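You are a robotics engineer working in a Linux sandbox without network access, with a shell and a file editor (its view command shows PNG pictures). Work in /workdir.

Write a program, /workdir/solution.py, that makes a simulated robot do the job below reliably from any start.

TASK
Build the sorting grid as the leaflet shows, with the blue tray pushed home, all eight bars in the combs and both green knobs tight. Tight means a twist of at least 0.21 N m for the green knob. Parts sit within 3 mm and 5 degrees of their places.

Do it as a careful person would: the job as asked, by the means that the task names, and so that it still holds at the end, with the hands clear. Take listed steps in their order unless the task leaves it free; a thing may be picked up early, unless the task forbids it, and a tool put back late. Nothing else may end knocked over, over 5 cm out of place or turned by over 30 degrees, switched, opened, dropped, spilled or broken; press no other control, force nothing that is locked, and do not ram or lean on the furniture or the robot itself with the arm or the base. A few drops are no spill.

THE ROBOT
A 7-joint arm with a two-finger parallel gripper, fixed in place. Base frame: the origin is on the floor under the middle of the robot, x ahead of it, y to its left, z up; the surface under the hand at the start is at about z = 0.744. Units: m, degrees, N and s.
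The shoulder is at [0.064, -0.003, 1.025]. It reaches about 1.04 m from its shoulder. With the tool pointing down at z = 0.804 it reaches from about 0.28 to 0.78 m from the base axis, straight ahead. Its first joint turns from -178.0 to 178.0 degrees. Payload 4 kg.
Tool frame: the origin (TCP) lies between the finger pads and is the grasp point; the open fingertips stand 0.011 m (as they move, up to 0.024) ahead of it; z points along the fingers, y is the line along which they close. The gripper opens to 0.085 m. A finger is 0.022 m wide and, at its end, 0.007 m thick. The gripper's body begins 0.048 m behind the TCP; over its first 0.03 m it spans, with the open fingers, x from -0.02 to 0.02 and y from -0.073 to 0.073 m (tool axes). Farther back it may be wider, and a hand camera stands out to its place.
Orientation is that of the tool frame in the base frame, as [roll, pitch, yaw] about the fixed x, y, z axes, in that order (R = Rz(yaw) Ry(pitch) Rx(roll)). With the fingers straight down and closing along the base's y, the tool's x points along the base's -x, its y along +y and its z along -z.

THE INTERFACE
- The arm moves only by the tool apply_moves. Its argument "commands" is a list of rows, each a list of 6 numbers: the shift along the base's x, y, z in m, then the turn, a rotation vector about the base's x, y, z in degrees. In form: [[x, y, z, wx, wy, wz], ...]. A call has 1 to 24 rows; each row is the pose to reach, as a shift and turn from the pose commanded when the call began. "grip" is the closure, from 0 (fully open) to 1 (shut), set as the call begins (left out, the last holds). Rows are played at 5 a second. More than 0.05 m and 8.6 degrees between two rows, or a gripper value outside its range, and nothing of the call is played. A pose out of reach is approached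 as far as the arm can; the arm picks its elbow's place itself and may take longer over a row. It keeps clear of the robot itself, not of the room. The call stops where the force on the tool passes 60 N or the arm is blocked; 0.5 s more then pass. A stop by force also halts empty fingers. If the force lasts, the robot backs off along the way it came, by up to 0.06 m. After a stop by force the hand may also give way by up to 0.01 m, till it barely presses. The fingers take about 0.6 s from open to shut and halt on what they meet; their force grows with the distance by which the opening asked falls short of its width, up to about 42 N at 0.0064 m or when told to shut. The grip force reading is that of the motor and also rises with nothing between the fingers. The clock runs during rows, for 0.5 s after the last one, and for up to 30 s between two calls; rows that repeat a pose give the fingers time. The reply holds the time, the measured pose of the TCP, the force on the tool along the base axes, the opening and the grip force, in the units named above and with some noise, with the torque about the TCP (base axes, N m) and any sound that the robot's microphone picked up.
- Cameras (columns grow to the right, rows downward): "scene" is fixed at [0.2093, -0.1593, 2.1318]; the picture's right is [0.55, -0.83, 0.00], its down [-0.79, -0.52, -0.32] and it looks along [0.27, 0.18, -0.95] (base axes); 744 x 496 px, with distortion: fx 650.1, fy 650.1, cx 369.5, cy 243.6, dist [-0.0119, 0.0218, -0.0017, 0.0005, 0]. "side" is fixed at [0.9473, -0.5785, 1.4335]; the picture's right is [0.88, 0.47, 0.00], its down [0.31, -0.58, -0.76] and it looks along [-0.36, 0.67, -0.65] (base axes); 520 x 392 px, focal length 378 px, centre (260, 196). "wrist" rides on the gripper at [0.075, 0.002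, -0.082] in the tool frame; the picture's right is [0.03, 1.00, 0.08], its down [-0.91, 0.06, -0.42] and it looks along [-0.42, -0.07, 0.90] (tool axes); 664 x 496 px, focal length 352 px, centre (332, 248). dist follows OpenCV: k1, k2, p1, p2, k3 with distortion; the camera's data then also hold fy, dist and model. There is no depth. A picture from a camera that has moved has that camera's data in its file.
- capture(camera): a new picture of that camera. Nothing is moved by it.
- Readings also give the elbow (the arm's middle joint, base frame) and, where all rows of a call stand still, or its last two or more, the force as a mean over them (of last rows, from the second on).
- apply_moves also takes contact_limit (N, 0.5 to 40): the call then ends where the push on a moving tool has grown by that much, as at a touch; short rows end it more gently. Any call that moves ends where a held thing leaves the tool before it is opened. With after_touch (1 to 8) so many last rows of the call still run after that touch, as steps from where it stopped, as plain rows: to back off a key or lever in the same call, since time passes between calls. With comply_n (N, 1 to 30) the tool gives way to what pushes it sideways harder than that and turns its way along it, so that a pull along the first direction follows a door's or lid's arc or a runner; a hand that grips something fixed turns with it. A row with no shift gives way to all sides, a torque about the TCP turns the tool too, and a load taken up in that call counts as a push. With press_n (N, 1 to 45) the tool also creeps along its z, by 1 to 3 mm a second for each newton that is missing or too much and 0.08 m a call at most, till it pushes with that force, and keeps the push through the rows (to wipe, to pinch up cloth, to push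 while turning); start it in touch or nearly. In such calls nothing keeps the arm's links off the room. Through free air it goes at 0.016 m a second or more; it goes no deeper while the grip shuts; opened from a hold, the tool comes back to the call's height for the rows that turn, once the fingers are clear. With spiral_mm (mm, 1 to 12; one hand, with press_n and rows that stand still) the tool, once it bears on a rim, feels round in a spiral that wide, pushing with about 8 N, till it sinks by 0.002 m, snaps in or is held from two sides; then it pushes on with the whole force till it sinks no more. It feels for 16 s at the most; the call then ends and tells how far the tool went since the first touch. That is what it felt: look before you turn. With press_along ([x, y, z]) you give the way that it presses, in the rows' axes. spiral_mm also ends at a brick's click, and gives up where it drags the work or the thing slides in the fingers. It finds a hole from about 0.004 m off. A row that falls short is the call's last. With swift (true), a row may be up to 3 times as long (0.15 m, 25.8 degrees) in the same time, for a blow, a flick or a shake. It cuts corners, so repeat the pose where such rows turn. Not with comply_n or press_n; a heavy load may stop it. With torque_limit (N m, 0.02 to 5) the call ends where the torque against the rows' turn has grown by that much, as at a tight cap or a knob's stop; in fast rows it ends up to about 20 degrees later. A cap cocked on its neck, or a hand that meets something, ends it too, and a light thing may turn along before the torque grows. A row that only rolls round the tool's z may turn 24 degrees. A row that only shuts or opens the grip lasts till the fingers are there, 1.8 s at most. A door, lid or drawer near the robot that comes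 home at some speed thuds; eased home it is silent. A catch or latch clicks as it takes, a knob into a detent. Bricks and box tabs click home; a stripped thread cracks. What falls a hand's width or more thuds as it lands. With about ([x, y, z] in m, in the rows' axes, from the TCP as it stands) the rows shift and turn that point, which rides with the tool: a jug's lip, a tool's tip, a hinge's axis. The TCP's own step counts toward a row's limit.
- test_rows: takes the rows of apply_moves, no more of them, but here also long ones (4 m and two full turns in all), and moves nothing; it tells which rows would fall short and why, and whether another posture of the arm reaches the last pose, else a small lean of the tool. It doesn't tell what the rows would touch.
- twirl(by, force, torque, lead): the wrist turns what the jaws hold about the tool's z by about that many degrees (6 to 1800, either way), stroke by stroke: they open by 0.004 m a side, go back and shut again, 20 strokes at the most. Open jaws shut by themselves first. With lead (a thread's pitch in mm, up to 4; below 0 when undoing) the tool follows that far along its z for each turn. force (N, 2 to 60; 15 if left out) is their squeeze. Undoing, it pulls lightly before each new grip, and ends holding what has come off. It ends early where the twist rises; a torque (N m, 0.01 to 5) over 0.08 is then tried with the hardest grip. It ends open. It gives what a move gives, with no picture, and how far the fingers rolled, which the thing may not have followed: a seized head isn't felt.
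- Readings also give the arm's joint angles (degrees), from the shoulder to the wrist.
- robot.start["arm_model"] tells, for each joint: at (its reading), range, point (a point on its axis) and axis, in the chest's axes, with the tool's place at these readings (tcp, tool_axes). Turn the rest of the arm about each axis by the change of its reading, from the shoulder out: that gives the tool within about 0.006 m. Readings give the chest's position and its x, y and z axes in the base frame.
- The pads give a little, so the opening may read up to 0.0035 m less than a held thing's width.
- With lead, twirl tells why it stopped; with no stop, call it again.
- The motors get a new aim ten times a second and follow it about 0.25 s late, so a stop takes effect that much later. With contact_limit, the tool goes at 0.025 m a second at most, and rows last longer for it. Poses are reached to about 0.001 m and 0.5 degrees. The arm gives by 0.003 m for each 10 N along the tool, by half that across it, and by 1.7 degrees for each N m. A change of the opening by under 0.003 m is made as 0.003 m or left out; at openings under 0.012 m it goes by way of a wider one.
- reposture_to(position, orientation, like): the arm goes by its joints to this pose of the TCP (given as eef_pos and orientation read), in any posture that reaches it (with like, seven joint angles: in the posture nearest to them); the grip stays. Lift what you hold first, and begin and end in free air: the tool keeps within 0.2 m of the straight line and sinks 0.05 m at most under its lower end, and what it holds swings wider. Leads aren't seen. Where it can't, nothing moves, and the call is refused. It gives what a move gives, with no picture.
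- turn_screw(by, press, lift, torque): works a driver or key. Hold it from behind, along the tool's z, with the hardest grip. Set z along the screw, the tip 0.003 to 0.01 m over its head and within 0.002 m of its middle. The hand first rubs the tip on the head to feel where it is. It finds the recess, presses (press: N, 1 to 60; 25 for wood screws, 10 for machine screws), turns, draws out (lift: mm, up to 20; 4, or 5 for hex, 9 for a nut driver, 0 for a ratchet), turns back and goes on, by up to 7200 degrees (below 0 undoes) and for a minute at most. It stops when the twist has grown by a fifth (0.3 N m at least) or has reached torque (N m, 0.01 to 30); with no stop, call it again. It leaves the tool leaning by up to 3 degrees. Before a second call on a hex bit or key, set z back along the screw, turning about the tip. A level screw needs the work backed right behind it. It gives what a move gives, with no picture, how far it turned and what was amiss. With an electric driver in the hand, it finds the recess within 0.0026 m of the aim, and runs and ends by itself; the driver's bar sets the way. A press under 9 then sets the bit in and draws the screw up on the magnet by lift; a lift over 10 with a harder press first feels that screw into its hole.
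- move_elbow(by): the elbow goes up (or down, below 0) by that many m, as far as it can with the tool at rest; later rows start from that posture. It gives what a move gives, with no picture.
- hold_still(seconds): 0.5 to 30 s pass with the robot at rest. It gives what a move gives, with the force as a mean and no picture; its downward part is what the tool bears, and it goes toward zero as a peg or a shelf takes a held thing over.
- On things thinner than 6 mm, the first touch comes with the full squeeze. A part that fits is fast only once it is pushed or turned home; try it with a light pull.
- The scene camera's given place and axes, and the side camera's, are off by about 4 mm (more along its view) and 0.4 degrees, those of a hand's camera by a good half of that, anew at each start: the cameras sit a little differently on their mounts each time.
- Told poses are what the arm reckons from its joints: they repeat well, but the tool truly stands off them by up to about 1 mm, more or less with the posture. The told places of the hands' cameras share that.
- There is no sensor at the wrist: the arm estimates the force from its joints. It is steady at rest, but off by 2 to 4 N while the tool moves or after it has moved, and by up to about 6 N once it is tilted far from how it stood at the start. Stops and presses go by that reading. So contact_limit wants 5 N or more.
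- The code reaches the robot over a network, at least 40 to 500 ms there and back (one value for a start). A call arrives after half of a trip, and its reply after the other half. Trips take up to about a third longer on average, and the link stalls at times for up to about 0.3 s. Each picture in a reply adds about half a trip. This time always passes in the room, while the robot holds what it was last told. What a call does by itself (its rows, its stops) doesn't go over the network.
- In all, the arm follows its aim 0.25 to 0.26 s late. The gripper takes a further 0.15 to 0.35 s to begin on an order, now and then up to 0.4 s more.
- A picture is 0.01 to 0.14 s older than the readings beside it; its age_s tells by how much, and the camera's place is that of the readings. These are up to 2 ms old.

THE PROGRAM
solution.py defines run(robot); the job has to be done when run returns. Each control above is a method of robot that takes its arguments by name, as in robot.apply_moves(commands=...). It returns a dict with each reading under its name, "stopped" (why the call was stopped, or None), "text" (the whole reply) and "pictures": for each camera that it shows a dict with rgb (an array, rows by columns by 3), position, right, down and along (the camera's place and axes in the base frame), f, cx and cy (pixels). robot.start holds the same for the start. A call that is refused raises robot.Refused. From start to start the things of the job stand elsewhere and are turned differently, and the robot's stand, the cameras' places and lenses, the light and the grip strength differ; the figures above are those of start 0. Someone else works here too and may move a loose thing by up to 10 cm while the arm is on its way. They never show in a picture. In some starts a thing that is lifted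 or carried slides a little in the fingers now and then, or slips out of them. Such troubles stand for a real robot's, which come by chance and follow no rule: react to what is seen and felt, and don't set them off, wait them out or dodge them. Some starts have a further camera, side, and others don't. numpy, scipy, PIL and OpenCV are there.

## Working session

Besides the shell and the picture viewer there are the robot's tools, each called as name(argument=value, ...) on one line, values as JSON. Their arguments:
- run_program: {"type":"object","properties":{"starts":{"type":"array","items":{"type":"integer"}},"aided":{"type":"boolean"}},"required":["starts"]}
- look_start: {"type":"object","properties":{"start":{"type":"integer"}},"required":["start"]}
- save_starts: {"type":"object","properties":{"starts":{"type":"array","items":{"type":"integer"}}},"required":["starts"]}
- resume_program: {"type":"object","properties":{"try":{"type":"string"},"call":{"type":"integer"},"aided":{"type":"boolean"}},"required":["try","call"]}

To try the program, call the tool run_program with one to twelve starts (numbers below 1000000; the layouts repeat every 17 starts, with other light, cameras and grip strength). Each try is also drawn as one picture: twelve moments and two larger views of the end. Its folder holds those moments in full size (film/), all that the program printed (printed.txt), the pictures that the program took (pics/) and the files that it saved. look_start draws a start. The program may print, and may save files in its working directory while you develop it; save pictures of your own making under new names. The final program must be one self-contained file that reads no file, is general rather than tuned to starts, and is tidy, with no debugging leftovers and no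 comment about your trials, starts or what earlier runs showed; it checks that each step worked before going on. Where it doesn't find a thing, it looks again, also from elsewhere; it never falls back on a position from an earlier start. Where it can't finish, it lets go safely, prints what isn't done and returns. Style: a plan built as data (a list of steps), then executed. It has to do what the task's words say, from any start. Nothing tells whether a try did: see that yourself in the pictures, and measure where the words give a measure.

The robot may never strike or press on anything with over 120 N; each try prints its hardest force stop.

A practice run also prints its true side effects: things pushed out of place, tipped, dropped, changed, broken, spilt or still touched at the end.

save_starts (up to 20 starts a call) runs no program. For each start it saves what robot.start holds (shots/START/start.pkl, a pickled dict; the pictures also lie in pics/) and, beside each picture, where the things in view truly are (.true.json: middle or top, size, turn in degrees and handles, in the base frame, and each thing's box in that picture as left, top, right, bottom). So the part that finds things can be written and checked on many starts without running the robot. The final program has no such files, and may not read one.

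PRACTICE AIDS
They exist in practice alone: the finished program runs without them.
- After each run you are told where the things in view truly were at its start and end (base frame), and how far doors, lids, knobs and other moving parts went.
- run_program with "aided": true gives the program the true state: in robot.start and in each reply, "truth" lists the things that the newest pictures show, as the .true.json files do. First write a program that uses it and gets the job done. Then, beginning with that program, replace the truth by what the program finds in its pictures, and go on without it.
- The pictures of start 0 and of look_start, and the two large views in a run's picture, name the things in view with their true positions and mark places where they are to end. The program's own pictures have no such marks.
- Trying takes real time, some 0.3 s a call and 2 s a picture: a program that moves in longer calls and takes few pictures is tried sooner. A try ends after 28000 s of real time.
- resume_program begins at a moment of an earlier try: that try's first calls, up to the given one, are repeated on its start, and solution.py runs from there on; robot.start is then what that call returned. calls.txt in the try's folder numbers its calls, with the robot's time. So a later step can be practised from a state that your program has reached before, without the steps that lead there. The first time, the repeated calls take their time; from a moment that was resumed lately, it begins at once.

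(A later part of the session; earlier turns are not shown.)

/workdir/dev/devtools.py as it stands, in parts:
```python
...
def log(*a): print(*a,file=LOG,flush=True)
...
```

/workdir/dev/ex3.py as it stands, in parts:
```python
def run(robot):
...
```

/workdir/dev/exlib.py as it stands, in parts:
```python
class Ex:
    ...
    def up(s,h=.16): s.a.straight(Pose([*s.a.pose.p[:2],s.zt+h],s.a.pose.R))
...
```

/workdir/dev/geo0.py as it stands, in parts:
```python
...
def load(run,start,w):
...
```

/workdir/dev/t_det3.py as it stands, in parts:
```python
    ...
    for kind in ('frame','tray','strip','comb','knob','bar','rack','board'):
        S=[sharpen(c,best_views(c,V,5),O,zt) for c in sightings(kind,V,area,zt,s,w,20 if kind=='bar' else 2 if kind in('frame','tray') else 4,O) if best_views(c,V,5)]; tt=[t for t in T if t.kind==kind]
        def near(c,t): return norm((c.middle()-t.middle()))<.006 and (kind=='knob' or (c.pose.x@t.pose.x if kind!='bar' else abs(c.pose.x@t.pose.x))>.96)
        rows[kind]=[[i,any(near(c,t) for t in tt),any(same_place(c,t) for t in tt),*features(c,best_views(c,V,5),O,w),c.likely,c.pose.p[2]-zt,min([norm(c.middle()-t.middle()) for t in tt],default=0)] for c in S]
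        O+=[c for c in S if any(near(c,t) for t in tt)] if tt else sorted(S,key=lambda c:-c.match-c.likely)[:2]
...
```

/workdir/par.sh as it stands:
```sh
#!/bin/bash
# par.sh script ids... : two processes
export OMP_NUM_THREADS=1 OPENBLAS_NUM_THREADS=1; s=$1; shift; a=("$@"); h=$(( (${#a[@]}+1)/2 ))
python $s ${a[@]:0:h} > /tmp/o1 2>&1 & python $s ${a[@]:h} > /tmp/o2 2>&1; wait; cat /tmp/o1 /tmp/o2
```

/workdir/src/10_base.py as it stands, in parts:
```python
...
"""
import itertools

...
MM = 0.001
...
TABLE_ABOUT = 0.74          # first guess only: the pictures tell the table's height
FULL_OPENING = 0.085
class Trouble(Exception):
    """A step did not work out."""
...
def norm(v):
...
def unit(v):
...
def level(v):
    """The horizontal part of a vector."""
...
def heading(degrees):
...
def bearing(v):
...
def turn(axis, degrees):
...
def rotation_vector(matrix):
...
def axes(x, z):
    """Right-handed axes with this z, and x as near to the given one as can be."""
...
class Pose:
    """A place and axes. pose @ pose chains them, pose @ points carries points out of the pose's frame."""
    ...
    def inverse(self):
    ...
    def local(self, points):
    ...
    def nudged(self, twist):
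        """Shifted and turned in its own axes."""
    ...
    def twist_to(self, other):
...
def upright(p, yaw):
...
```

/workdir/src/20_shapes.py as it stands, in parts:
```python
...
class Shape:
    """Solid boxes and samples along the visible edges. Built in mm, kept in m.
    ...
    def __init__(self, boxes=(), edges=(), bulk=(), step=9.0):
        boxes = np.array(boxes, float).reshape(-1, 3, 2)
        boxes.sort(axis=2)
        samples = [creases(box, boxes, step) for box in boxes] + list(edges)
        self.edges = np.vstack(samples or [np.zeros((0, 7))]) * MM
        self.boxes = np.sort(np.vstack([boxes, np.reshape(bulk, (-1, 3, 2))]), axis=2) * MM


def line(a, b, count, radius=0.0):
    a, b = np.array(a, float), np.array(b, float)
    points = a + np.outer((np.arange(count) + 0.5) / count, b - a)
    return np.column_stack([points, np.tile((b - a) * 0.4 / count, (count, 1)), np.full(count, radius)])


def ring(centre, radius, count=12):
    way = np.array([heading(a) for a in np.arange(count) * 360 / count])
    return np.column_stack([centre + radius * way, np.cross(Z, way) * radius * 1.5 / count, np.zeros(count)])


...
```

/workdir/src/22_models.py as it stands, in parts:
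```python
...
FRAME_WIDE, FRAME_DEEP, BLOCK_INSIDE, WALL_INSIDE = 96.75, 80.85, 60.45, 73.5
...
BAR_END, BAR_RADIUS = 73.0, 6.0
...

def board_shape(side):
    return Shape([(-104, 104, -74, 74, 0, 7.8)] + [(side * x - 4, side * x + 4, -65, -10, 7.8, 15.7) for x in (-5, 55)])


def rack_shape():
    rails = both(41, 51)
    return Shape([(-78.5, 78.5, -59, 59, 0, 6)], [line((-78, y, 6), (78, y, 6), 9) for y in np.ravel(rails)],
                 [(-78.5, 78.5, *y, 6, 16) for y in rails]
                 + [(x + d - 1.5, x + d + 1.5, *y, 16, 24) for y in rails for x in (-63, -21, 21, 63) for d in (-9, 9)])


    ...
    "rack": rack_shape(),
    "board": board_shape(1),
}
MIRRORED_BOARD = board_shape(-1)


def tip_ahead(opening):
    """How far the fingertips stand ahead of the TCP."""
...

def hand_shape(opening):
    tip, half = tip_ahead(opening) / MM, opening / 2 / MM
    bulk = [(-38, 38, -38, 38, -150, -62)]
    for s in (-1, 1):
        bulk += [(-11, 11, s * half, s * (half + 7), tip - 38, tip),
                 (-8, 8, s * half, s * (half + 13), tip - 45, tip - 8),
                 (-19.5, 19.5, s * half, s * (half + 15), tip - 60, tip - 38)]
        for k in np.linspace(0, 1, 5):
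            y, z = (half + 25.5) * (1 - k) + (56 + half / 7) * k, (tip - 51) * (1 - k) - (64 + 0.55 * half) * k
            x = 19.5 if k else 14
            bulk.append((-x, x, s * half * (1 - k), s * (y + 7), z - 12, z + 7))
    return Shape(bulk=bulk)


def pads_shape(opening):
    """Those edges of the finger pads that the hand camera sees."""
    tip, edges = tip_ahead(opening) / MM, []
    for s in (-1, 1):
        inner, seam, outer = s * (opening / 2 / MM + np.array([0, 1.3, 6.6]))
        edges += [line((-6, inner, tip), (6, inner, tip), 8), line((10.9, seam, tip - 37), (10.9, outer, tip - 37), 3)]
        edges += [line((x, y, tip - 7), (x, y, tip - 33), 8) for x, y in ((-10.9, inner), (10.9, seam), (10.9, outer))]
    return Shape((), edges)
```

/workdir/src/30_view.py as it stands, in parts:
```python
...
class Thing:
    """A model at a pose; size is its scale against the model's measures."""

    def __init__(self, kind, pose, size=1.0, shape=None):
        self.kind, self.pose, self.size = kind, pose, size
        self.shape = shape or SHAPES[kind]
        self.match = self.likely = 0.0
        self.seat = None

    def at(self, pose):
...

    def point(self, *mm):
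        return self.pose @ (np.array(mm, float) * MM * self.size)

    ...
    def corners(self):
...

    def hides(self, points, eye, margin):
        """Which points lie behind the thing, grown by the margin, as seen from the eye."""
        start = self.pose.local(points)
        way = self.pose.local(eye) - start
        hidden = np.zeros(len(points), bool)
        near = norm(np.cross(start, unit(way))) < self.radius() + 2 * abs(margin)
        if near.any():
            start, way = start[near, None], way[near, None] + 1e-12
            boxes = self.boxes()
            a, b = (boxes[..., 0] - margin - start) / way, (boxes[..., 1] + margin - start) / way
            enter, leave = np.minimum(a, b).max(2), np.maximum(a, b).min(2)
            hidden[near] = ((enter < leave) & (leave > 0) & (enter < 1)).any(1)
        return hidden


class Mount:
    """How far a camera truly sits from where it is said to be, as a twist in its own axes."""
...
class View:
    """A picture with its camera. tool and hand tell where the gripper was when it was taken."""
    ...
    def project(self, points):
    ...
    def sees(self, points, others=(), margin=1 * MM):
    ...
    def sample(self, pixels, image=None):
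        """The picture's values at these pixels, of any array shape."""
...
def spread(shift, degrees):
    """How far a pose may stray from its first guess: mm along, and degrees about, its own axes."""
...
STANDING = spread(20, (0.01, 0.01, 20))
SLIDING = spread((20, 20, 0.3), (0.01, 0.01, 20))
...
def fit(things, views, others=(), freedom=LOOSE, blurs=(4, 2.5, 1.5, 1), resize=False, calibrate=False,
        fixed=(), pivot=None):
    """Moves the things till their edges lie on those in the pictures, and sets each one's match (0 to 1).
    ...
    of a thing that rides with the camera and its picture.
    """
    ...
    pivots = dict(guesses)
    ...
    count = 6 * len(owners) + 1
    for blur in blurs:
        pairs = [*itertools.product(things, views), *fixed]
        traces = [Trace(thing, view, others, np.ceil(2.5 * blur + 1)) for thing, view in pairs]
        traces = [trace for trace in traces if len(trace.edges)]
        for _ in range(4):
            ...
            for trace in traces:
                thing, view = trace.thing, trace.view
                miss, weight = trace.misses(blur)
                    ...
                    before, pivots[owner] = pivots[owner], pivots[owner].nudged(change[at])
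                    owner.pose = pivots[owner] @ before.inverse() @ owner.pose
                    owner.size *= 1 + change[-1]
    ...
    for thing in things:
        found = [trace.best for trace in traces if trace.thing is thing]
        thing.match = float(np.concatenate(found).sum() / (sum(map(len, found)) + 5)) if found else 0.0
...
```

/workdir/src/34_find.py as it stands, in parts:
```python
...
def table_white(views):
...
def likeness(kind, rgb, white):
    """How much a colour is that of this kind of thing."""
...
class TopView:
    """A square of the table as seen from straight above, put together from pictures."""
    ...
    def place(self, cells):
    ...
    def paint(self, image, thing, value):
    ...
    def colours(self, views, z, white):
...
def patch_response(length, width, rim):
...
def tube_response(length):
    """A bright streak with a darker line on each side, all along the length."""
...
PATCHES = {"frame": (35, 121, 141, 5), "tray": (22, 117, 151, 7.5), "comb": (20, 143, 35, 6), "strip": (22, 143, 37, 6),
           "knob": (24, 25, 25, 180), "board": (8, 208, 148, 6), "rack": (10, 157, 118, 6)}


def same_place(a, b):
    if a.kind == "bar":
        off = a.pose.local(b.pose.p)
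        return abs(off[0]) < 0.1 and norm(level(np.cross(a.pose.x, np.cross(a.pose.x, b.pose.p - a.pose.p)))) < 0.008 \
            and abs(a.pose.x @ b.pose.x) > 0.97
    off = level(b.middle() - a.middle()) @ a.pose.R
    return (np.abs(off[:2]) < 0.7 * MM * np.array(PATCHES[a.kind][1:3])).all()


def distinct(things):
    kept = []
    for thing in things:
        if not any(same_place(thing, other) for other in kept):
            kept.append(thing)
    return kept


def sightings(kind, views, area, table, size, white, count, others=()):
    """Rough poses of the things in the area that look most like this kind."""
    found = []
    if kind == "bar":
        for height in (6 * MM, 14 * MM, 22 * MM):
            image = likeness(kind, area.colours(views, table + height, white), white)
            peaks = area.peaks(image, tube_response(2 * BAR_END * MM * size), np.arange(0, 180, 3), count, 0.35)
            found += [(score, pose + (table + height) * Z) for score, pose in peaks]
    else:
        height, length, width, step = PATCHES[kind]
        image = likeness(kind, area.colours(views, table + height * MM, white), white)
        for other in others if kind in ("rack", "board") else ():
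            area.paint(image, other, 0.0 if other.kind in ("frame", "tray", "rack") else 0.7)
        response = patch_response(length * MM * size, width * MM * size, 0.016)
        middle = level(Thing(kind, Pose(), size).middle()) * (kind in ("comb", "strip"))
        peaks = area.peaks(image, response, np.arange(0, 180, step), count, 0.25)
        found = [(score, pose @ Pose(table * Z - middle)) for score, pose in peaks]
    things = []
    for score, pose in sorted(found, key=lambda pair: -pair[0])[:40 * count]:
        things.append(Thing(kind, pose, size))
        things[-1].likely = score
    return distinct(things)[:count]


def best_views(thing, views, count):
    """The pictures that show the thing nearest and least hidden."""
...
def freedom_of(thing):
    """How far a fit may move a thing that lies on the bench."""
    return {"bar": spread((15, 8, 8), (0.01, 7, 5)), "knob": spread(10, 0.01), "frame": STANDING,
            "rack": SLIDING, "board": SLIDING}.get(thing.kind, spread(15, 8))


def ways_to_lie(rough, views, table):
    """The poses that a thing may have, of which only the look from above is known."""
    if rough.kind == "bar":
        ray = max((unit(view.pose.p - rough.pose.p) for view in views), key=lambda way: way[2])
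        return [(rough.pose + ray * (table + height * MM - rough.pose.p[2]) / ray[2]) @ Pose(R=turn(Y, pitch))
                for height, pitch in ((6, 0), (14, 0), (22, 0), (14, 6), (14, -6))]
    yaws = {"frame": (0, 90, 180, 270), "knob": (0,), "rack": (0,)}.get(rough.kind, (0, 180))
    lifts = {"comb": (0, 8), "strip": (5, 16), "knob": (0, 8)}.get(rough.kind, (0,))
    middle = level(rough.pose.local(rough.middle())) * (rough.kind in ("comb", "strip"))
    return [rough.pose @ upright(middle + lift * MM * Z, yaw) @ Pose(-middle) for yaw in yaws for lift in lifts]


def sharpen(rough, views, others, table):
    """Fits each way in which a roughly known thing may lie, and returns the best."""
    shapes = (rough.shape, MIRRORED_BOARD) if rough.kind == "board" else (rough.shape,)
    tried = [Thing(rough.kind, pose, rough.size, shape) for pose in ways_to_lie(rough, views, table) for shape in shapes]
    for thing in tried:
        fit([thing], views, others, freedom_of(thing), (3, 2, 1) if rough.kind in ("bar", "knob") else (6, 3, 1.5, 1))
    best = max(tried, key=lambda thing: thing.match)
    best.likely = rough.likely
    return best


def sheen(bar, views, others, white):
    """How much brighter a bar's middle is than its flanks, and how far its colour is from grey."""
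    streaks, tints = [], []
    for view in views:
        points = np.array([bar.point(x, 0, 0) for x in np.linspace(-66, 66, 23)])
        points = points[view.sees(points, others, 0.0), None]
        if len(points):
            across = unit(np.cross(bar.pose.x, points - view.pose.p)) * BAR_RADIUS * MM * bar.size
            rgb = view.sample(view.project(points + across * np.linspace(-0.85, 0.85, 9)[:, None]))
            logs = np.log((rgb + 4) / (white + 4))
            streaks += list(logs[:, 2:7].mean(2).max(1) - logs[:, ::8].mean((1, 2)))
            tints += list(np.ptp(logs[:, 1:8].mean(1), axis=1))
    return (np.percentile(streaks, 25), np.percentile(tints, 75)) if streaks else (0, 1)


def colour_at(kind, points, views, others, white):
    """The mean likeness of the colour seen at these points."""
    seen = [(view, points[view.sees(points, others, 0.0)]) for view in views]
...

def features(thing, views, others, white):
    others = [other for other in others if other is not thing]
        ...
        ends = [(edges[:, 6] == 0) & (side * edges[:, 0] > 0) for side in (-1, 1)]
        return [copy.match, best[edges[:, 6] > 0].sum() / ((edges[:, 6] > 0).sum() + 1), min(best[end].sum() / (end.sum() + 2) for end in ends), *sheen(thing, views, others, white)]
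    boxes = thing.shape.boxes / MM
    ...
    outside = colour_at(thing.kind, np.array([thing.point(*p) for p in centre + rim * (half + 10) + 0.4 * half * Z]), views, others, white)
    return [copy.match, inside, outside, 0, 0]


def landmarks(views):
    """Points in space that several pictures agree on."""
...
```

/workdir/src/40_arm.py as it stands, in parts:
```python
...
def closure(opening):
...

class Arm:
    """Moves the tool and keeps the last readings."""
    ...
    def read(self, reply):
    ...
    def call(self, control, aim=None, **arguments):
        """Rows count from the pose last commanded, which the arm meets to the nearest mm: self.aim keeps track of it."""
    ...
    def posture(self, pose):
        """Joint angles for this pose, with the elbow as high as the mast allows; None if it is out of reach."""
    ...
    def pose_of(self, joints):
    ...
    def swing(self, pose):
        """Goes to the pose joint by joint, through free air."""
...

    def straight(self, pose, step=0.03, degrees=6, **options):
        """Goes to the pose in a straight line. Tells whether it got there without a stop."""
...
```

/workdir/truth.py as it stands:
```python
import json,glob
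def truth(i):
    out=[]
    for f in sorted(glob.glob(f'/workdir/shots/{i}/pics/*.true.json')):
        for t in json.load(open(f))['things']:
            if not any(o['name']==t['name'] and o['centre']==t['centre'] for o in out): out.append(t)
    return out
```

View /workdir/v/a.png

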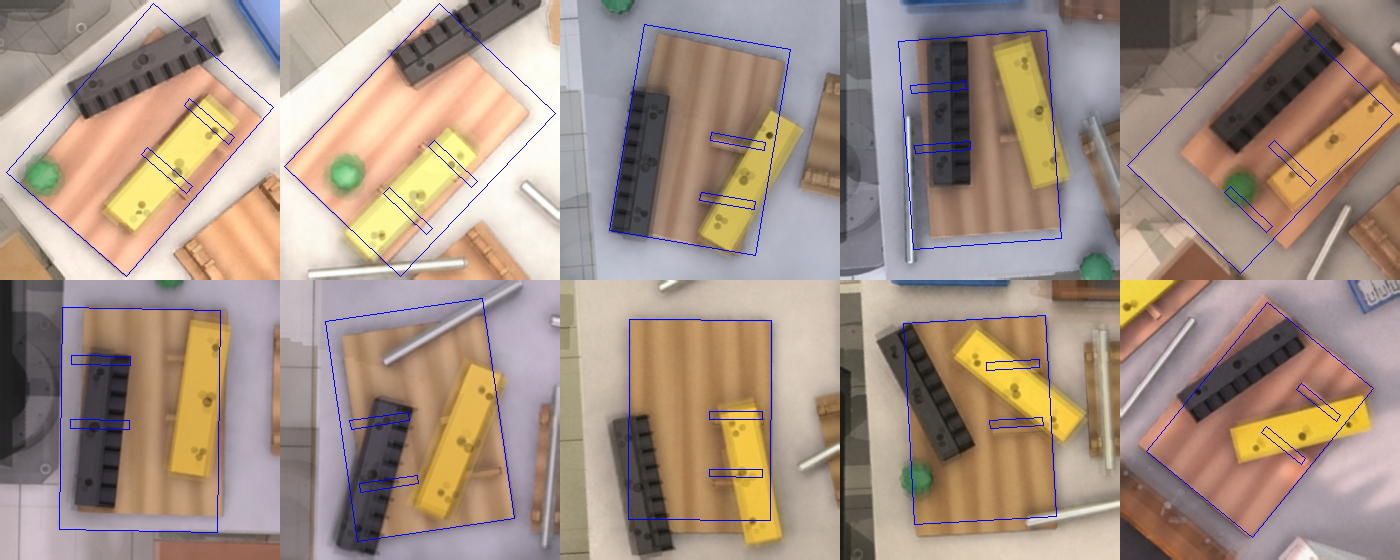

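```bash
cd /workdir && python - <<'E'
import re
s=open('src/22_models.py').read()
a=s.index('def board_shape'); b=s.index('def rack_shape'); s=s[:a]+s[b:]
s=s.replace('board_shape(1),','Shape([(-104, 104, -74, 74, 0, 7.8)]),').replace('MIRRORED_BOARD = board_shape(-1)\n','')
open('src/22_models.py','w').write(s)
s=open('src/34_find.py').read()
a=s.index('def ways_to_lie'); b=s.index('def colour_at')
s=s[:a]+'''def ways_to_lie(rough, views, table):
    """The poses that a thing may have, of which only the look from above is known."""
    if rough.kind == "bar":
        ray = max((unit(view.pose.p - rough.pose.p) for view in views), key=lambda way: way[2])
        return [(rough.pose + ray * (table + height * MM - rough.pose.p[2]) / ray[2]) @ Pose(R=turn(Y, pitch))
                for height, pitch in ((6, 0), (14, 0), (22, 0), (14, 6), (14, -6))]
    if rough.kind in STANDS:
        return [rough.pose @ upright((x, 0, 0), yaw) for x in (-0.012, 0.012) for yaw in (-3, 3)]
    yaws = {"frame": (0, 90, 180, 270), "knob": (0,)}.get(rough.kind, (0, 180))
    lifts = {"comb": (0, 8), "strip": (5, 16), "knob": (0, 8)}.get(rough.kind, (0,))
    middle = level(rough.pose.local(rough.middle())) * (rough.kind in ("comb", "strip"))
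    return [rough.pose @ upright(middle + lift * MM * Z, yaw) @ Pose(-middle) for yaw in yaws for lift in lifts]


def sunk(thing, table):
    """How deep a thing would be in the table."""
    return max(0, table - thing.corners()[:, 2].min())


def sharpen(rough, views, others, table):
    """Fits each way in which a roughly known thing may lie, and returns the best."""
    tried = [rough.at(pose) for pose in ways_to_lie(rough, views, table)]
    blurs = (3, 2, 1) if rough.kind in ("bar", "knob") else (9, 6, 3, 1.5, 1)
    for thing in tried:
        fit([thing], views, others, freedom_of(thing), blurs, resize=rough.kind in STANDS)
    best = max(tried, key=lambda thing: thing.match - 25 * sunk(thing, table))
    best.likely = rough.likely
    return best


def sheen(bar, stations, views, others, white):
    """At places along a bar: how clearly its middle is brighter than both flanks, and how far its colour is from grey."""
    streaks, tints = [0.0], [1.0]
    for view in views:
        points = bar.pose @ np.outer(stations * MM * bar.size, X)
        points = points[view.sees(points, others, 0.0), None]
        if len(points):
            across = unit(np.cross(bar.pose.x, points - view.pose.p)) * BAR_RADIUS * MM * bar.size
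            rgb = view.sample(view.project(points + across * np.linspace(-1.05, 1.05, 15)[:, None]))
            logs = np.log((rgb + 4) / (white + 4))
            light = logs.min(2)
            left, right = np.minimum.accumulate(light, 1), np.minimum.accumulate(light[:, ::-1], 1)[:, ::-1]
            streak = (light - np.maximum(left, right)).max(1)
            streaks += list(streak ** 2 / (streak ** 2 + 0.15 ** 2))
            tints += list(np.ptp(logs[:, 3:-3].mean(1), axis=1))
    return np.mean(streaks), np.percentile(tints, 75)


'''+s[b:]
s=s.replace("*sheen(thing, views, others, white)]","*sheen(thing, np.linspace(-66,66,23), views, others, white), sheen(thing, np.outer([-1,1],[82,88,94,100]).ravel(), views, others, white)[0]]").replace("[0] * 5","[0] * 6").replace("outside, 0, 0]","outside, 0, 0,0]")
s=s.replace('''kind in ("rack", "board")''','kind in STANDS').replace('''

def same_place''','''STANDS = ("rack", "board")      # what the parts lie on; each has a size of its own


def same_place''',1).replace("< 0.008 \\","< 0.010 \\")
open('src/34_find.py','w').write(s)
s=open('dev/t_det3.py').read()
s=s.replace("sightings(kind,V,area,zt,s,","sightings(kind,V,area,zt,.97 if kind in STANDS else s,").replace("c.pose.p[2]-zt,min","c.size if kind in STANDS else sunk(c,zt),min")
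open('dev/t_det3.py','w').write(s)
E
rm /tmp/det*.pk; ./par.sh dev/t_det3.py 34 35 36 37 38 39 40 41 9 10 11 12 13 14 15 16 0 | awk '{printf "%s:%s ",$1,$13}'; cat > /tmp/a.py <<'E'
exec(open('/workdir/dev/lab.py').read())
R=[pickle.load(open(f,'rb')) for f in sorted(glob.glob('/tmp/det*.pk'))]
for k in STANDS: print(k); print(np.array([[r[j] for j in (3,9,10) for r in (sorted(x[k],key=lambda r:-r[3]-r[9])+[[0]*12]*3)[:3]] for x in R]).T)
A=np.array([r for x in R for r in x['bar']],float); A=A[(A[:,1]>0)|(A[:,-1]>.02)]; y=A[:,1]
print(np.percentile(A[y>0][:,3:11],[0,5,50,100],axis=0)); print(np.percentile(A[y==0][:,3:11],[0,50,95,100],axis=0))
from scipy.optimize import minimize
for cols in ([4,5,6,7,8,9],[4,5,6,7,8]):
  F=np.c_[A[:,cols],np.ones(len(A))]
  w=minimize(lambda w:np.logaddexp(0,-(2*y-1)*(F@w)).sum()+.02*(w[:-1]**2).sum(),np.zeros(len(cols)+1)).x; print(w); sc=F@w
  print(y.sum(),np.sort(sc[y>0])[:8],np.sort(sc[y==0])[-8:])
E
python /tmp/a.py
```

```text
34:8 35:3 36:5 37:11 38:5 39:8 40:11 41:3 9:17 10:7 11:9 12:7 13:7 14:11 15:3 16:4 0:9 rack
[[0.76 0.61 0.69 0.76 0.55 0.59 0.63 0.69 0.72 0.53 0.59 0.5  0.64 0.42 0.8  0.61 0.68]
 [0.71 0.47 0.54 0.67 0.44 0.55 0.59 0.65 0.73 0.52 0.45 0.53 0.56 0.39 0.66 0.65 0.63]
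 [0.56 0.45 0.47 0.54 0.36 0.37 0.59 0.52 0.37 0.4  0.34 0.63 0.52 0.32 0.58 0.45 0.43]
 [0.94 0.59 0.85 0.68 0.62 0.65 0.59 0.82 0.94 0.58 0.69 0.8  0.59 0.67 0.9  0.81 0.76]
 [0.9  0.65 0.78 0.7  0.63 0.59 0.58 0.8  0.88 0.58 0.66 0.76 0.62 0.63 0.78 0.66 0.81]
 [0.62 0.6  0.62 0.61 0.64 0.67 0.54 0.6  0.59 0.61 0.61 0.64 0.6  0.63 0.66 0.77 0.62]
 [0.96 0.96 0.99 1.02 1.   0.96 0.85 0.98 0.96 0.82 0.92 0.88 1.07 0.93 0.98 0.86 1.02]
 [0.96 0.84 0.93 1.02 1.12 0.98 0.81 0.98 0.96 0.9  0.97 0.89 0.92 0.85 0.91 0.94 0.92]
 [1.   0.93 0.86 0.79 0.98 0.97 0.81 0.83 1.03 0.85 0.72 0.92 0.92 1.03 0.9  0.77 1.08]]
board
[[0.72 0.7  0.7  0.74 0.41 0.65 0.67 0.6  0.72 0.64 0.62 0.73 0.61 0.75 0.7  0.63 0.75]
 [0.68 0.61 0.7  0.76 0.4  0.62 0.58 0.74 0.39 0.73 0.54 0.49 0.67 0.73 0.7  0.29 0.66]
 [0.48 0.43 0.41 0.38 0.36 0.38 0.36 0.37 0.31 0.3  0.34 0.22 0.37 0.63 0.41 0.26 0.31]
 [0.73 0.71 0.8  0.76 0.63 0.7  0.62 0.78 0.63 0.7  0.77 0.76 0.78 0.77 0.69 0.75 0.68]
 [0.69 0.55 0.75 0.67 0.61 0.65 0.63 0.55 0.78 0.61 0.76 0.53 0.62 0.64 0.61 0.56 0.58]
 [0.57 0.62 0.49 0.62 0.51 0.57 0.51 0.49 0.52 0.58 0.61 0.58 0.57 0.74 0.56 0.55 0.62]
 [0.88 1.   0.97 0.93 1.08 0.81 0.81 0.96 0.89 0.87 0.95 0.97 0.94 0.99 0.96 0.99 0.94]
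 [0.99 0.72 0.97 0.93 0.92 0.81 0.77 0.96 0.97 0.95 0.95 0.78 0.81 0.98 1.02 1.07 1.07]
 [0.91 1.08 0.96 0.95 0.98 1.01 0.94 0.96 1.01 1.04 0.82 1.09 0.97 0.82 0.82 0.96 0.91]]
[[0.45 0.41 0.06 0.52 0.02 0.   0.61 0.  ]
 [0.49 0.53 0.27 0.65 0.03 0.   0.69 0.  ]
 [0.64 0.7  0.51 0.9  0.05 0.02 0.81 0.  ]
 [0.75 0.87 0.72 0.97 0.18 0.23 0.88 0.01]]
[[0.11 0.   0.   0.   0.02 0.   0.37 0.  ]
 [0.42 0.46 0.16 0.39 0.41 0.08 0.52 0.  ]
 [0.64 0.84 0.54 0.74 0.98 0.35 0.72 0.  ]
 [0.75 0.93 0.78 0.88 1.58 0.61 0.83 0.01]]
[ -2.75   3.87   6.85 -10.04 -11.62  10.55  -9.55]
113.0 [-0.91 -0.47 -0.04  0.39  1.31  1.45  1.79  1.82] [-1.4  -1.28 -1.06 -0.45 -0.2   0.24  0.6   0.7 ]
[ -1.3    3.8   10.31 -10.63 -12.83  -5.18]
113.0 [-1.54 -1.19 -0.65 -0.43  0.78  1.1   1.33  1.47] [-1.13 -0.69 -0.35 -0.18 -0.06  0.38  0.64  1.6 ]
```

```bash
cd /workdir && python - <<'E'
s=open('src/20_shapes.py').read()
s=s.replace('''axis=2) * MM

''','''axis=2) * MM

    @functools.cached_property
    def skin(self):
        """Points all over the boxes' faces."""
        found = []
        for box in self.boxes:
            ticks = [np.linspace(low, high, int((high - low) / (4 * MM)) + 2) for low, high in box]
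            grid = np.stack(np.meshgrid(*ticks), -1).reshape(-1, 3)
            found.append(grid[(grid[..., None] == box).any((1, 2))])
        return np.vstack(found)

''',1).rstrip()+'\n\n\n'
open('src/20_shapes.py','w').write(s)
s=open('src/10_base.py').read()
s=s.replace("import itertools","import collections\nimport copy\nimport functools\nimport itertools")
open('src/10_base.py','w').write(s)

s=open('src/22_models.py').read().lstrip('\n')
s=s.replace('''    "board": Shape([(-104, 104, -74, 74, 0, 7.8)]),
''','''    "stand": Shape(bulk=[(-90, 160, -135, 230, 735, 740)]),
    "lane": Shape(bulk=[(-63, 63, -250, -FRAME_DEEP, 9.5, 60), (-28, 28, -280, -250, 12, 60)]),
''')
a=s.index('def hand_shape'); b=s.index('def pads_shape')
s=s[:a]+'''@functools.lru_cache(64)
def hand_shape(opening, whole=False):
    """The gripper; the whole hand also has the camera and the wrist."""
    tip, half = tip_ahead(opening) / MM, opening / 2 / MM
    bulk = [(-38, 38, -38, 38, -150, -62)]
    for s in (-1, 1):
        bulk += [(-11, 11, s * half, s * (half + 7), tip - 38, tip),
                 (-8, 8, s * half, s * (half + 13), tip - 45, tip - 8),
                 (-19.5, 19.5, s * half, s * (half + 15), tip - 60, tip - 38)]
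        for k in np.linspace(0, 1, 5):
            y, z = (half + 25.5) * (1 - k) + (56 + half / 7) * k, (tip - 51) * (1 - k) - (64 + 0.55 * half) * k
            x = 19.5 if k else 14
            bulk.append((-x, x, s * half * (1 - k), s * (y + 7), z - 12, z + 7))
    if whole:
        bulk += [(38, 98, -22, 22, -110, -66), (-60, 75, -46, 46, -180, -105), (-47, 47, -47, 47, -350, -180)]
    return Shape(bulk=bulk)


'''+s[b:]
open('src/22_models.py','w').write(s)

s=open('src/30_view.py').read()
s=s.replace('''    """A model at a pose; size is its scale against the model's measures."""''','''    """A model at a pose; size is its scale against the model's measures. Riders are the parts built onto it."""''')
s=s.replace('''        self.match = self.likely = 0.0
        self.seat = None
''','''        self.match = self.trust = 0.0
        self.riders = []
''')
s=s.replace('''    def point(self, *mm):''','''    def move(self, pose):
        for rider in self.riders:
            rider.pose = pose @ self.pose.inverse() @ rider.pose
        self.pose = pose

    def point(self, *mm):''')
s=s.replace('''    def hides(self''','''    def skin(self):
        return self.pose @ (self.shape.skin * self.size)

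    def gap(self, points, enough=0.01):
        """How far the nearest of the points is from the thing (below 0: inside it), up to enough."""
        boxes, points = self.boxes(), self.pose.local(points)
        points = points[((points > boxes[..., 0].min(0) - enough) & (points < boxes[..., 1].max(0) + enough)).all(1), None]
        return np.maximum(boxes[..., 0] - points, points - boxes[..., 1]).max(2).min(initial=enough)

    def hides(self''')
s=s.replace('''    for blur in blurs:
        pairs = [*itertools.product(things, views), *fixed]
''','''    carriers = {part: thing for thing in things for part in (thing, *thing.riders) if part is thing or part.kind in ("comb", "strip")}
    pairs = [*itertools.product(carriers, views), *fixed]
    for blur in blurs:
''').replace("thing, view = trace.thing, trace.view","thing, view = carriers.get(trace.thing), trace.view")
s=s.replace("owner.pose = pivots[owner] @ before.inverse() @ owner.pose","owner.move(pivots[owner] @ before.inverse() @ owner.pose)")
s=s.replace("if trace.thing is thing]","if carriers.get(trace.thing) is thing]")
open('src/30_view.py','w').write(s)

s=open('src/34_find.py').read()
s=s.replace('''"knob": (24, 25, 25, 180), "board": (8, 208, 148, 6), "rack"''','''"knob": (24, 25, 25, 180), "rack"''')
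a=s.index('STANDS = '); b=s.index('def best_views')
s=s[:a]+'''

def same_place(a, b):
    if a.kind == "bar":
        off = b.pose.p - a.pose.p
        return abs(off @ a.pose.x) < 0.1 and abs(off @ unit(np.cross(Z, a.pose.x))) < 0.01 and abs(a.pose.x @ b.pose.x) > 0.97
    off = level(b.middle() - a.middle()) @ a.pose.R
    return (np.abs(off[:2]) < 0.7 * MM * np.array(PATCHES[a.kind][1:3])).all()


def distinct(things):
    kept = []
    for thing in things:
        if not any(same_place(thing, other) for other in kept):
            kept.append(thing)
    return kept


def sightings(kind, views, area, table, size, white, count, others=()):
    """Rough poses of the things in the area that look most like this kind."""
    found = []
    if kind == "bar":
        for height in (6 * MM, 14 * MM, 22 * MM):
            image = likeness(kind, area.colours(views, table + height, white), white)
            peaks = area.peaks(image, tube_response(2 * BAR_END * MM * size), np.arange(0, 180, 3), count, 0.35)
            found += [(score, pose + (table + height) * Z) for score, pose in peaks]
    else:
        height, length, width, step = PATCHES[kind]
        image = likeness(kind, area.colours(views, table + height * MM, white), white)
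        for other in others if kind == "rack" else ():
            area.paint(image, other, 0.7 if other.kind == "bar" else 0.0)
        response = patch_response(length * MM * size, width * MM * size, 0.016)
        middle = level(Thing(kind, Pose(), size).middle()) * (kind in ("comb", "strip"))
        peaks = area.peaks(image, response, np.arange(0, 180, step), count, 0.25)
        found = [(score, pose @ Pose(table * Z - middle)) for score, pose in peaks]
    found.sort(key=lambda pair: -pair[0])
    return distinct([Thing(kind, pose, size) for _, pose in found[:40 * count]])[:count]


'''+s[b:]
s=s.replace('''            "rack": SLIDING, "board": SLIDING}''','''            "rack": SLIDING}''')
s=s.replace('''    if rough.kind in STANDS:
        return [rough.pose @ upright((x, 0, 0), yaw) for x in (-0.012, 0.012) for yaw in (-3, 3)]
''','').replace('''"knob": (0,)}.get(rough.kind, (0, 180))''','''"knob": (0,), "rack": (-2, 2)}.get(rough.kind, (0, 180))''')
a=s.index('def sharpen'); b=s.index('def sheen')
s=s[:a]+'''def best_fit(rough, poses, views, others, table):
    """Fits a thing from each of these poses, and returns the best."""
    tried = [rough.at(pose) for pose in poses]
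    near = max(1, 0.4 / min(norm(view.pose.p - rough.pose.p) for view in views))
    blurs = (3 * near, 2 * near, 1.5, 1) if rough.kind in ("bar", "knob") else (6 * near, 3 * near, 2, 1)
    for thing in tried:
        fit([thing], views, [other for other in others if other is not rough], freedom_of(thing), blurs)
    return max(tried, key=lambda thing: thing.match - 25 * sunk(thing, table))


'''+s[b:]
a=s.index('def features'); b=s.index('def landmarks')
s=s[:a]+'''def trust(thing, views, others, white):
    """How well the pictures bear out a thing at its pose: above 0 it is likely there, above 2 surely."""
    others, thing = [other for other in others if other is not thing], thing.at(thing.pose)
    traces = fit([thing], views, others, spread(0.01, 0.01), (1,))
    if not traces:
        return -9.0
    if thing.kind == "bar":
        edges, best = np.vstack([trace.edges for trace in traces]), np.concatenate([trace.best for trace in traces])
        ends = min(best[end].sum() / (end.sum() + 2) for end in ((edges[:, 6] == 0) & (side * edges[:, 0] > 0) for side in (-1, 1)))
        streak, tint = sheen(thing, np.linspace(-66, 66, 23), views, others, white)
        beyond, _ = sheen(thing, np.r_[82:101:6, -100:-81:6], views, others, white)
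        return 5 * ends + 9 * streak - 10 * tint - 10 * beyond - 6
    if thing.kind in ("frame", "rack"):
        return 10 * thing.match - 3.5
    low, high = thing.boxes()[..., 0].min(0), thing.boxes()[..., 1].max(0)
    ring_of = np.array([heading(a) / np.abs(heading(a)).max() for a in range(0, 360, 15)])
    inside, outside = (colour_at(thing.kind, thing.pose @ ((low + high) / 2 + 0.2 * high * Z + ring_of * half), views, others, white)
                       for half in (0.3 * (high - low), 0.5 * (high - low) + 0.01))
    return 10 * thing.match + 8 * (inside - outside) - {"tray": 9.5, "knob": 10}.get(thing.kind, 11)


'''+s[b:]
s+='''

def leaning_sheets(points, table):
    """Slabs for the leaflets, which stand in a row on one slope; points are landmarks over the table."""
    if len(points) < 8:
        return []
    a, b, c = points[np.random.default_rng(0).integers(len(points), size=(3, 500))]
    normals = unit(np.cross(b - a, c - a))
    on = (np.abs(points @ normals.T - (a * normals).sum(1)) < 4 * MM) * (np.abs(np.abs(normals[:, 2]) - 0.55) < 0.35)
    points = points[on[:, on.sum(0).argmax()]]
    if len(points) < 8:
        return []
    normal = np.linalg.svd(points - points.mean(0), full_matrices=False)[2][2]
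    normal *= np.sign(normal[2])
    slope = Pose(points.mean(0), axes(np.cross(Z, normal), normal))
    slope += slope.y * (table - slope.p[2]) / slope.y[2]
    across = np.sort(slope.local(points)[:, 0]) / MM
    runs = [run for run in np.split(across, np.nonzero(np.diff(across) > 90)[0] + 1) if len(run) > 4]
    return [Thing("leaflet", slope, shape=Shape(bulk=[(run[0] - 30, run[-1] + 30, 0, 320, -1, 0)])) for run in runs]
'''
open('src/34_find.py','w').write(s)

s=open('src/40_arm.py').read()
a=s.index('    def straight')
s=s[:a]+'''    def follow(self, poses, **options):
        """Plays the poses as rows. Tells whether it got to the last one without a stop."""
        for first in range(0, len(poses), 24):
            part = poses[first:first + 24]
            rows = [[*(pose.p - self.aim.p), *np.degrees(rotation_vector(pose.R @ self.aim.R.T))] for pose in part]
            self.call("apply_moves", part[-1], commands=np.round(rows, 6).tolist(), **options)
            if self.stopped or norm(self.pose.p - part[-1].p) > 0.006:
                return False
        return True

    def straight(self, pose, step=0.03, **options):
        return self.follow(between(self.aim, pose, step), **options)

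    def feel(self, pose, step=0.005, limit=6):
        """Goes slowly to the pose, unless it touches something on the way."""
        return self.straight(pose, step, contact_limit=limit)

    def grip(self, opening):
        self.call("apply_moves", self.aim, commands=[[0.0] * 6] * 3, grip=closure(opening))
'''
s=s.replace('''class Arm:''','''def between(start, end, step=0.04, degrees=7.5):
    """Evenly spaced poses that lead from start to end."""
    distance, angle = start.gap(end)
    count = int(max(distance / step, angle / degrees)) + 1
    return [start.nudged(start.twist_to(end) * (k + 1) / count) for k in range(count)]


class Arm:''')
open('src/40_arm.py','w').write(s)
E
cat > src/50_bench.py <<'E'


# ---------------------------------------------------------------------------- what is known of the bench

COUNTS = {"frame": 1, "tray": 1, "strip": 2, "comb": 2, "knob": 2, "bar": 8, "rack": 2}
PARTS = ("tray", "strip", "comb", "knob", "bar")
BOARD_TOP = 7.8 * MM


def whole_hand(tool, opening):
    return Thing("hand", tool, shape=hand_shape(round(min(opening, FULL_OPENING), 3), True))


class Bench:
    """The things found so far. Fixtures and wood (points on boards and cardboard) are only kept clear of."""

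    def __init__(self):
        self.table, self.size, self.white = TABLE_ABOUT, 1.0, None
        self.things, self.fixtures, self.wood = [], [Thing("stand", Pose())], np.zeros((0, 3))
        self.frame = self.outline = None
        self.gone = []

    def of_kind(self, kind):
        return [thing for thing in self.things if thing.kind == kind]

    def loose(self, *kinds):
        return [thing for thing in self.things if thing.kind in kinds and thing not in self.frame.riders]

    def forget(self, thing):
        self.things.remove(thing)
        self.gone.append(thing)

    def search(self, views, centre, half, kinds=COUNTS, least=0.0, height=0.0):
        """Looks in these pictures for the things that are missing, at this height over the table."""
        area, floor = TopView(centre, half), self.table + height
        for kind in kinds:
            known, found = self.of_kind(kind), []
            if len(known) == COUNTS[kind]:
                continue
            count = COUNTS[kind] if kind == "rack" else 2 * COUNTS[kind] + 2
            for rough in sightings(kind, views, area, floor, self.size, self.white, count, self.things):
                shown = best_views(rough, views, 5)
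                if shown and not any(same_place(thing, rough) for thing in known):
                    thing = best_fit(rough, ways_to_lie(rough, shown, floor), shown, self.things, self.table)
                    doubts = sum(other.kind == kind and same_place(thing, other) for other in self.gone)
                    thing.trust = trust(thing, shown, self.things, self.white) - 0.5 * doubts
                    found.append(thing)
            found = sorted((thing for thing in found if thing.trust > least), key=lambda thing: -thing.trust)
            self.things += [thing for thing in distinct(known + found) if thing not in known][:COUNTS[kind] - len(known)]

    def measure(self, thing, views, least=0.0):
        """Fits a loose thing anew, or forgets it if it is not there."""
        poses = [thing.pose + lift * MM * Z for lift in ((0, 7, -7) if thing.kind in ("bar", "knob") else (0,))]
        thing.pose = best_fit(thing, poses, views, self.things, self.table).pose
        thing.trust = trust(thing, views, self.things, self.white)
        if thing.trust < least:
            self.forget(thing)
        return thing.trust >= least

    def map_wood(self, views, centre, half):
        area, top = TopView(centre, half), self.table + BOARD_TOP
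        wooden = likeness("wood", area.colours(views, top, self.white), self.white) > 0.6
        cells = np.argwhere(ndimage.binary_opening(wooden, iterations=2))[:, ::-1]
        elsewhere = np.abs(self.wood - centre)[:, :2].max(1) > half - 0.01
        self.wood = np.vstack([self.wood[elsewhere], area.place(cells[(cells % 2 == 0).all(1)]) + top * Z])

    def calibrate(self, views):
        """Finds how the camera truly sits, the size of the parts and the height of the table."""
        steady = copy.copy(views[0])
        steady.rgb, steady.sway = sum(view.rgb for view in views) / len(views), np.zeros(6)
        pads = Thing("pads", steady.tool, shape=pads_shape(steady.opening))
        fit(self.things, views, self.things, blurs=(8, 5, 3, 2, 1.5, 1, 1), resize=True, calibrate=True, fixed=[(pads, steady)])
        self.frame.pose = upright(self.frame.pose.p, bearing(self.frame.pose.x))
        fit([self.frame], best_views(self.frame, views, 6), self.things, STANDING)
        self.table, self.size = self.frame.pose.p[2], self.frame.size

    def map_surroundings(self, views):
        points = landmarks(views)
        away = norm(level(points - self.frame.pose.p))
        self.fixtures += leaning_sheets(points[(np.abs(points[:, 2] - self.table - 0.16) < 0.14) & (away > 0.12)], self.table)
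        self.map_wood(views, self.frame.pose.p, 0.6)
        self.outline = cv2.convexHull(np.vstack([thing.corners() for thing in self.things])[:, :2].astype(np.float32))

    def on_table(self, thing):
        return all(cv2.pointPolygonTest(self.outline, (x, y), True) > 0.005 for x, y, _ in thing.corners().tolist())

    def obstacles(self, centre, reach, but=(), wood=True):
        """Points on all that stands near the centre."""
        points = [thing.skin() for thing in self.things + self.fixtures if thing not in but]
        points = np.vstack(points + [self.wood] * wood)
        return points[norm(level(points - centre)) < reach]

    def lying_on(self, thing):
        """The loose parts that would be lifted with this one."""
        lifted = [thing.at(thing.pose + lift * MM * Z) for lift in (6, 14, 24)]
        return [other for other in self.loose(*PARTS) if other is not thing and min(up.gap(other.skin()) for up in lifted) < -1.5 * MM]
E
cat > src/55_scout.py <<'E'


# ---------------------------------------------------------------------------- moving about and looking

CLEAR_HEIGHT = 0.115        # over the table: above the finished grid
# The survey's pictures: distance from the shoulder, the tool's lean, and bearings from that of the frame.
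SURVEY = ((0.70, 30, (0, 18, 36, 54)), (0.52, 20, (45, 15)), (0.33, 10, (60, 30, 0, -30, -60)),
          (0.52, 20, (-15, -45)), (0.70, 30, (-54, -36, -18)))


class Scout:
    """Takes the hand through free air and keeps the bench up to date with the hand camera."""

    def __init__(self, robot):
        self.robot, self.arm, self.bench = robot, Arm(robot), Bench()
        self.mount = Mount(2.5 * MM, 0.25)
        self.eye = self.arm.pose.inverse() @ View(self.capture("wrist"), self.mount).told
        self.held = self.hold = None        # the thing in the hand, and its pose in the tool's frame
        self.frame_views = None

    def capture(self, camera):
        return self.robot.capture(camera=camera)["pictures"][camera]

    def picture(self):
        picture = self.capture("wrist")
        view = View(picture, self.mount, View(picture, self.mount).told @ self.eye.inverse(), self.arm.opening)
        if self.held:
            self.held.move(view.tool @ self.hold)
        return view

    def outwards(self, point):
        return unit(level(point - self.arm.shoulder))

    def load(self, tool):
        """The hand at this pose, with what it holds."""
        return [whole_hand(tool, self.arm.opening)] + ([self.held.at(tool @ self.hold)] if self.held else [])

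    def lowest(self, tool):
        return min(thing.corners()[:, 2].min() for thing in self.load(tool))

    def raised(self, tool, height):
        """The pose, lifted till all of the load is this high over the table, and kept in reach."""
        tool += max(0, self.bench.table + height - self.lowest(tool)) * Z
        shifted = (tool + shift * self.outwards(tool.p) for shift in (0, -0.015, 0.015, -0.03, 0.03, -0.06, 0.06))
        return next((pose for pose in shifted if self.arm.posture(pose) is not None), tool)

    def route(self, goal, height):
        """Up, across as the joints would go, and down."""
        arm, floor = self.arm, self.bench.table + height
        start, end = self.raised(arm.aim, height), self.raised(goal, height)
        first, last = arm.posture(start), arm.posture(end)
        if last is None:
            raise Trouble("a pose is out of reach")
        first = arm.joints if first is None else first
        across = [arm.pose_of(joints) for joints in np.linspace(first, last, int(np.abs(last - first).max() / 21) + 2)[1:-1]]
        stops = [arm.aim, start, *(pose + max(0, floor - self.lowest(pose)) * Z for pose in across), end, goal]
        return [pose for a, b in zip(stops, stops[1:]) for pose in between(a, b) + [b] * (b in (start, end, goal))]

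    def travel(self, goal):
        """Goes to a pose by a way that leads over everything."""
        arm = self.arm
        tall = np.vstack([thing.skin()[::3] for thing in self.bench.fixtures])
        for height in CLEAR_HEIGHT + np.array([0, 0.05, 0.1, 0.17]):
            route = self.route(goal, height)
            aloft = [pose for pose in route if self.lowest(pose) > self.bench.table + height - MM]
            if all(thing.gap(tall, 0.02) > 0.015 for pose in aloft for thing in self.load(pose)):
                break
        end = self.raised(goal, height)
        split = max(i for i, pose in enumerate(route) if norm(pose.p - end.p) < 1e-6) + 1
        arrived = arm.follow(route[:split])
        self.check_hold()
        if not arrived and "held thing" in (arm.stopped or ""):
            return self.travel(goal)
        if not arrived and norm(arm.force) > 30:
            raise Trouble("the hand met something on its way")
        if not arrived or np.abs(arm.posture(end) - arm.joints)[[0, 2, 6]].max() > 25:
            self.regain_posture(end, needed=not arrived)
        if norm(goal.p - end.p) > MM and not arm.follow(between(arm.aim, goal, 0.03) + [goal]):
            self.check_hold()
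            raise Trouble("the hand did not get to its place")
        self.check_hold()

    def regain_posture(self, pose, needed):
        try:
            self.arm.swing(pose)
        except Trouble:
            if needed:
                raise

    def check_hold(self):
        if self.held and self.arm.opening < 5 * MM:
            thing, self.held = self.held, None
            thing.move(self.arm.pose @ self.hold)
            if thing is not self.bench.frame:
                self.bench.forget(thing)
            raise Trouble(f"the {thing.kind} slipped out of the fingers")

    def pictures_from(self, poses):
        views = []
        for pose in filter(None, poses):
            try:
                self.travel(pose)
                views.append(self.picture())
            except Trouble as trouble:
                print(f"Skipping a picture: {trouble}")
        if not views:
            raise Trouble("there is no place to look from")
        return views

    def viewpoint(self, target, aside, distance, yaw):
        """A pose from which the camera sees the target, slanting from this side as far as the arm allows."""
        out = self.outwards(target)
        points = self.bench.obstacles(target, 0.45, [self.held], wood=False)
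        for pull, facing, more in itertools.product((0, 0.3, -0.3, 0.6, -0.6, 1.0), (yaw, bearing(out), yaw + 180), (0, 0.07)):
            way = unit(Z + aside + 0.2 * heading(facing) - pull * out)
            tool = axes(heading(facing), -way) @ turn(Y, 15)
            pose = Pose(target + way * (distance + more) - tool @ self.eye.p, tool)
            if self.arm.posture(pose) is not None and all(thing.gap(points, 0.03) > 0.02 for thing in self.load(pose)):
                return pose
        return None

    def look_at(self, target, across, distance, yaw=None):
        """Two pictures of the target, one from each side."""
        yaw = bearing(self.arm.pose.x) if yaw is None else yaw
        poses = filter(None, (self.viewpoint(target, side * unit(level(across)), distance, yaw) for side in (-0.42, 0.42)))
        return self.pictures_from(sorted(poses, key=lambda pose: norm(pose.p - self.arm.pose.p)))

    def sweep(self, towards):
        """Pictures of the whole bench."""
        poses = []
        for distance, lean, bearings in SURVEY:
            for out in (heading(bearing(self.outwards(towards)) + angle) for angle in bearings):
                tool = axes(out, np.tan(np.radians(lean)) * out - Z)
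                poses.append(Pose(level(self.arm.shoulder) + distance * out + (self.bench.table + 0.46) * Z - tool @ self.eye.p, tool))
        return self.pictures_from(pose for pose in poses if self.arm.posture(pose) is not None)

    def survey(self):
        """Finds the frame, calibrates the camera on the large parts, and then finds the rest."""
        bench = self.bench = Bench()
        scene = View(self.capture("scene"), Mount(4 * MM, 0.4))
        centre = scene.pose.p + scene.pose.z * (bench.table - scene.pose.p[2]) / scene.pose.z[2]
        for rough in sightings("frame", [scene], TopView(centre, 0.36), bench.table, 1.0, table_white([scene]), 1):
            centre = rough.pose.p
        self.arm.straight(self.raised(self.arm.aim, 0.34), grip=0.0)
        views = self.sweep(centre)
        bench.white = table_white(views)
        bench.frame = find_frame(views, TopView(centre, 0.5), bench.white)
        bench.things, bench.table, bench.size = [bench.frame], bench.frame.pose.p[2], bench.frame.size
        centre, ahead = bench.frame.point(0, 0, 40), bearing(self.outwards(centre))
        bench.map_leaflets(views)
        close = self.pictures_from(self.viewpoint(centre, 0 * Z, 0.28, ahead + yaw) for yaw in (-135, -45, 45, 135))
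        fit([bench.frame], close, (), STANDING)
        bench.search(views, centre, 0.6, ("tray", "strip", "comb"), least=-1.5)
        bench.calibrate(views + close)
        for thing in bench.loose(*PARTS):
            bench.measure(thing, best_views(thing, views, 5))
        bench.search(views, centre, 0.64)
        bench.map_table(views)
        self.frame_views = bench.frame.pose, close
        return bench.frame.match > 0.55

    def find(self, kind):
        """The loose things of a kind. If none is known: a look where one was last, on the frame, then everywhere."""
        bench = self.bench
        for last in [thing for thing in bench.gone if thing.kind == kind][:-3:-1]:
            if not bench.loose(kind):
                spot = level(last.pose.p) + bench.table * Z
                bench.search(self.look_at(spot, np.cross(Z, self.outwards(spot)), 0.4), spot, 0.3)
        if not bench.loose(kind):
            views = self.look_at_frame()
            for height in (10, 40, 58):
                bench.search(views, bench.frame.pose.p, 0.18, [kind], height=height * MM)
        if not bench.loose(kind):
            views = self.sweep(bench.frame.pose.p)
            bench.search(views, bench.frame.pose.p, 0.64)
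            if not bench.loose(kind):
                bench.search(views, bench.frame.pose.p, 0.64, [kind], least=-3)
        if not bench.loose(kind):
            raise Trouble(f"no loose {kind} is to be seen")
        return bench.loose(kind)

    def inspect(self, thing):
        """Measures a loose thing and its neighbours from close by. Tells whether it is there."""
        bench, centre = self.bench, thing.middle()
        along = self.outwards(centre) if thing.kind == "knob" else thing.pose.y if thing.kind == "tray" else thing.pose.x
        yaw = bearing(along if along @ self.outwards(centre) > 0 or thing.kind == "tray" else -along)
        views = self.look_at(centre, np.cross(Z, along), 0.26, yaw)
        for other in [thing] + [other for other in bench.loose(*PARTS, "rack") if other is not thing]:
            if other is thing or all(view.sees(other.corners()).all() for view in views) and norm(other.middle() - centre) < 0.13:
                bench.measure(other, views, 0.5 if other is thing else -1)
        bench.search(views, centre, 0.24, least=1)
        bench.map_wood(views, centre, 0.09)
        return thing in bench.things

    def look_at_frame(self):
        """Measures the frame anew, wherever it has got to, and returns the pictures."""
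        bench, frame = self.bench, self.bench.frame
        for distance in (0.25, 0.42, 0.25):
            views = self.look_at(frame.point(0, 0, 55), frame.pose.y, distance)
            frame.move(upright(level(frame.pose.p) + bench.table * Z, bearing(frame.pose.x)))
            guess = frame.pose
            fit([frame], views, bench.things, STANDING, (6, 3, 1.5, 1))
            if frame.match < 0.5:
                frame.move(recognise(*self.frame_views, views, guess.p, bench.white))
                fit([frame], views, bench.things, STANDING, (8, 5, 3, 1.5, 1))
            if frame.match < 0.5:
                frame.move(guess)
            elif distance < 0.3 and norm(frame.pose.p - guess.p) < 0.04:
                self.frame_views = frame.pose, views
                return views
        raise Trouble("the frame is not to be seen")
E
python - <<'E'
s=open('/workdir/src/50_bench.py').read()
s=s.replace("def map_surroundings","def map_leaflets").replace('''self.table)
        self.map_wood(views, self.frame''','''self.table)

    def map_table(self, views):
        self.map_wood(views, self.frame''')
open('/workdir/src/50_bench.py','w').write(s)
s=open('/workdir/src/34_find.py').read()
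s=s.replace('''def sheen(''','''def find_frame(views, area, white):
    """The frame, when neither its size nor the table's height is known."""
    tried = []
    for rough in sightings("frame", views, area, TABLE_ABOUT, 1.0, white, 2):
        shown = best_views(rough, views, 4)
        for pose, size in itertools.product(ways_to_lie(rough, shown, TABLE_ABOUT), (0.95, 1.05)):
            tried.append(Thing("frame", pose, size))
            fit(tried[-1:], shown, (), STANDING, (8, 5, 3, 2, 1.5), resize=True)
    best = max(tried, key=lambda thing: thing.match * (abs(thing.size - 1) < 0.15), default=None)
    if best is None or best.match < 0.4:
        raise Trouble("the frame is not to be seen")
    return best


def recognise(then, old_views, views, near, white):
    """The frame's rough pose in new pictures, from how it looked in old ones, when its pose was then."""
    z, area, patch = then.p[2] + 0.055, TopView(near, 0.3), TopView(then.p, 0.105)
    patch.grid = then @ (patch.grid - patch.centre) * [1, 1, 0]
    pattern = patch.colours(old_views, z, white)[8:-8].astype(np.float32)

    def response(image):
        score = cv2.matchTemplate(image, pattern, cv2.TM_CCOEFF_NORMED)
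        return np.pad(score, [(side // 2, side // 2 - 1) for side in pattern.shape[:2]])

    peaks = area.peaks(area.colours(views, z, white), response, np.arange(0, 360, 4), 1, -1)
    return max(peaks, key=lambda peak: peak[0])[1] + then.p[2] * Z


def sheen(''',1)
open('/workdir/src/34_find.py','w').write(s)
E
```

```text
(no output)
```

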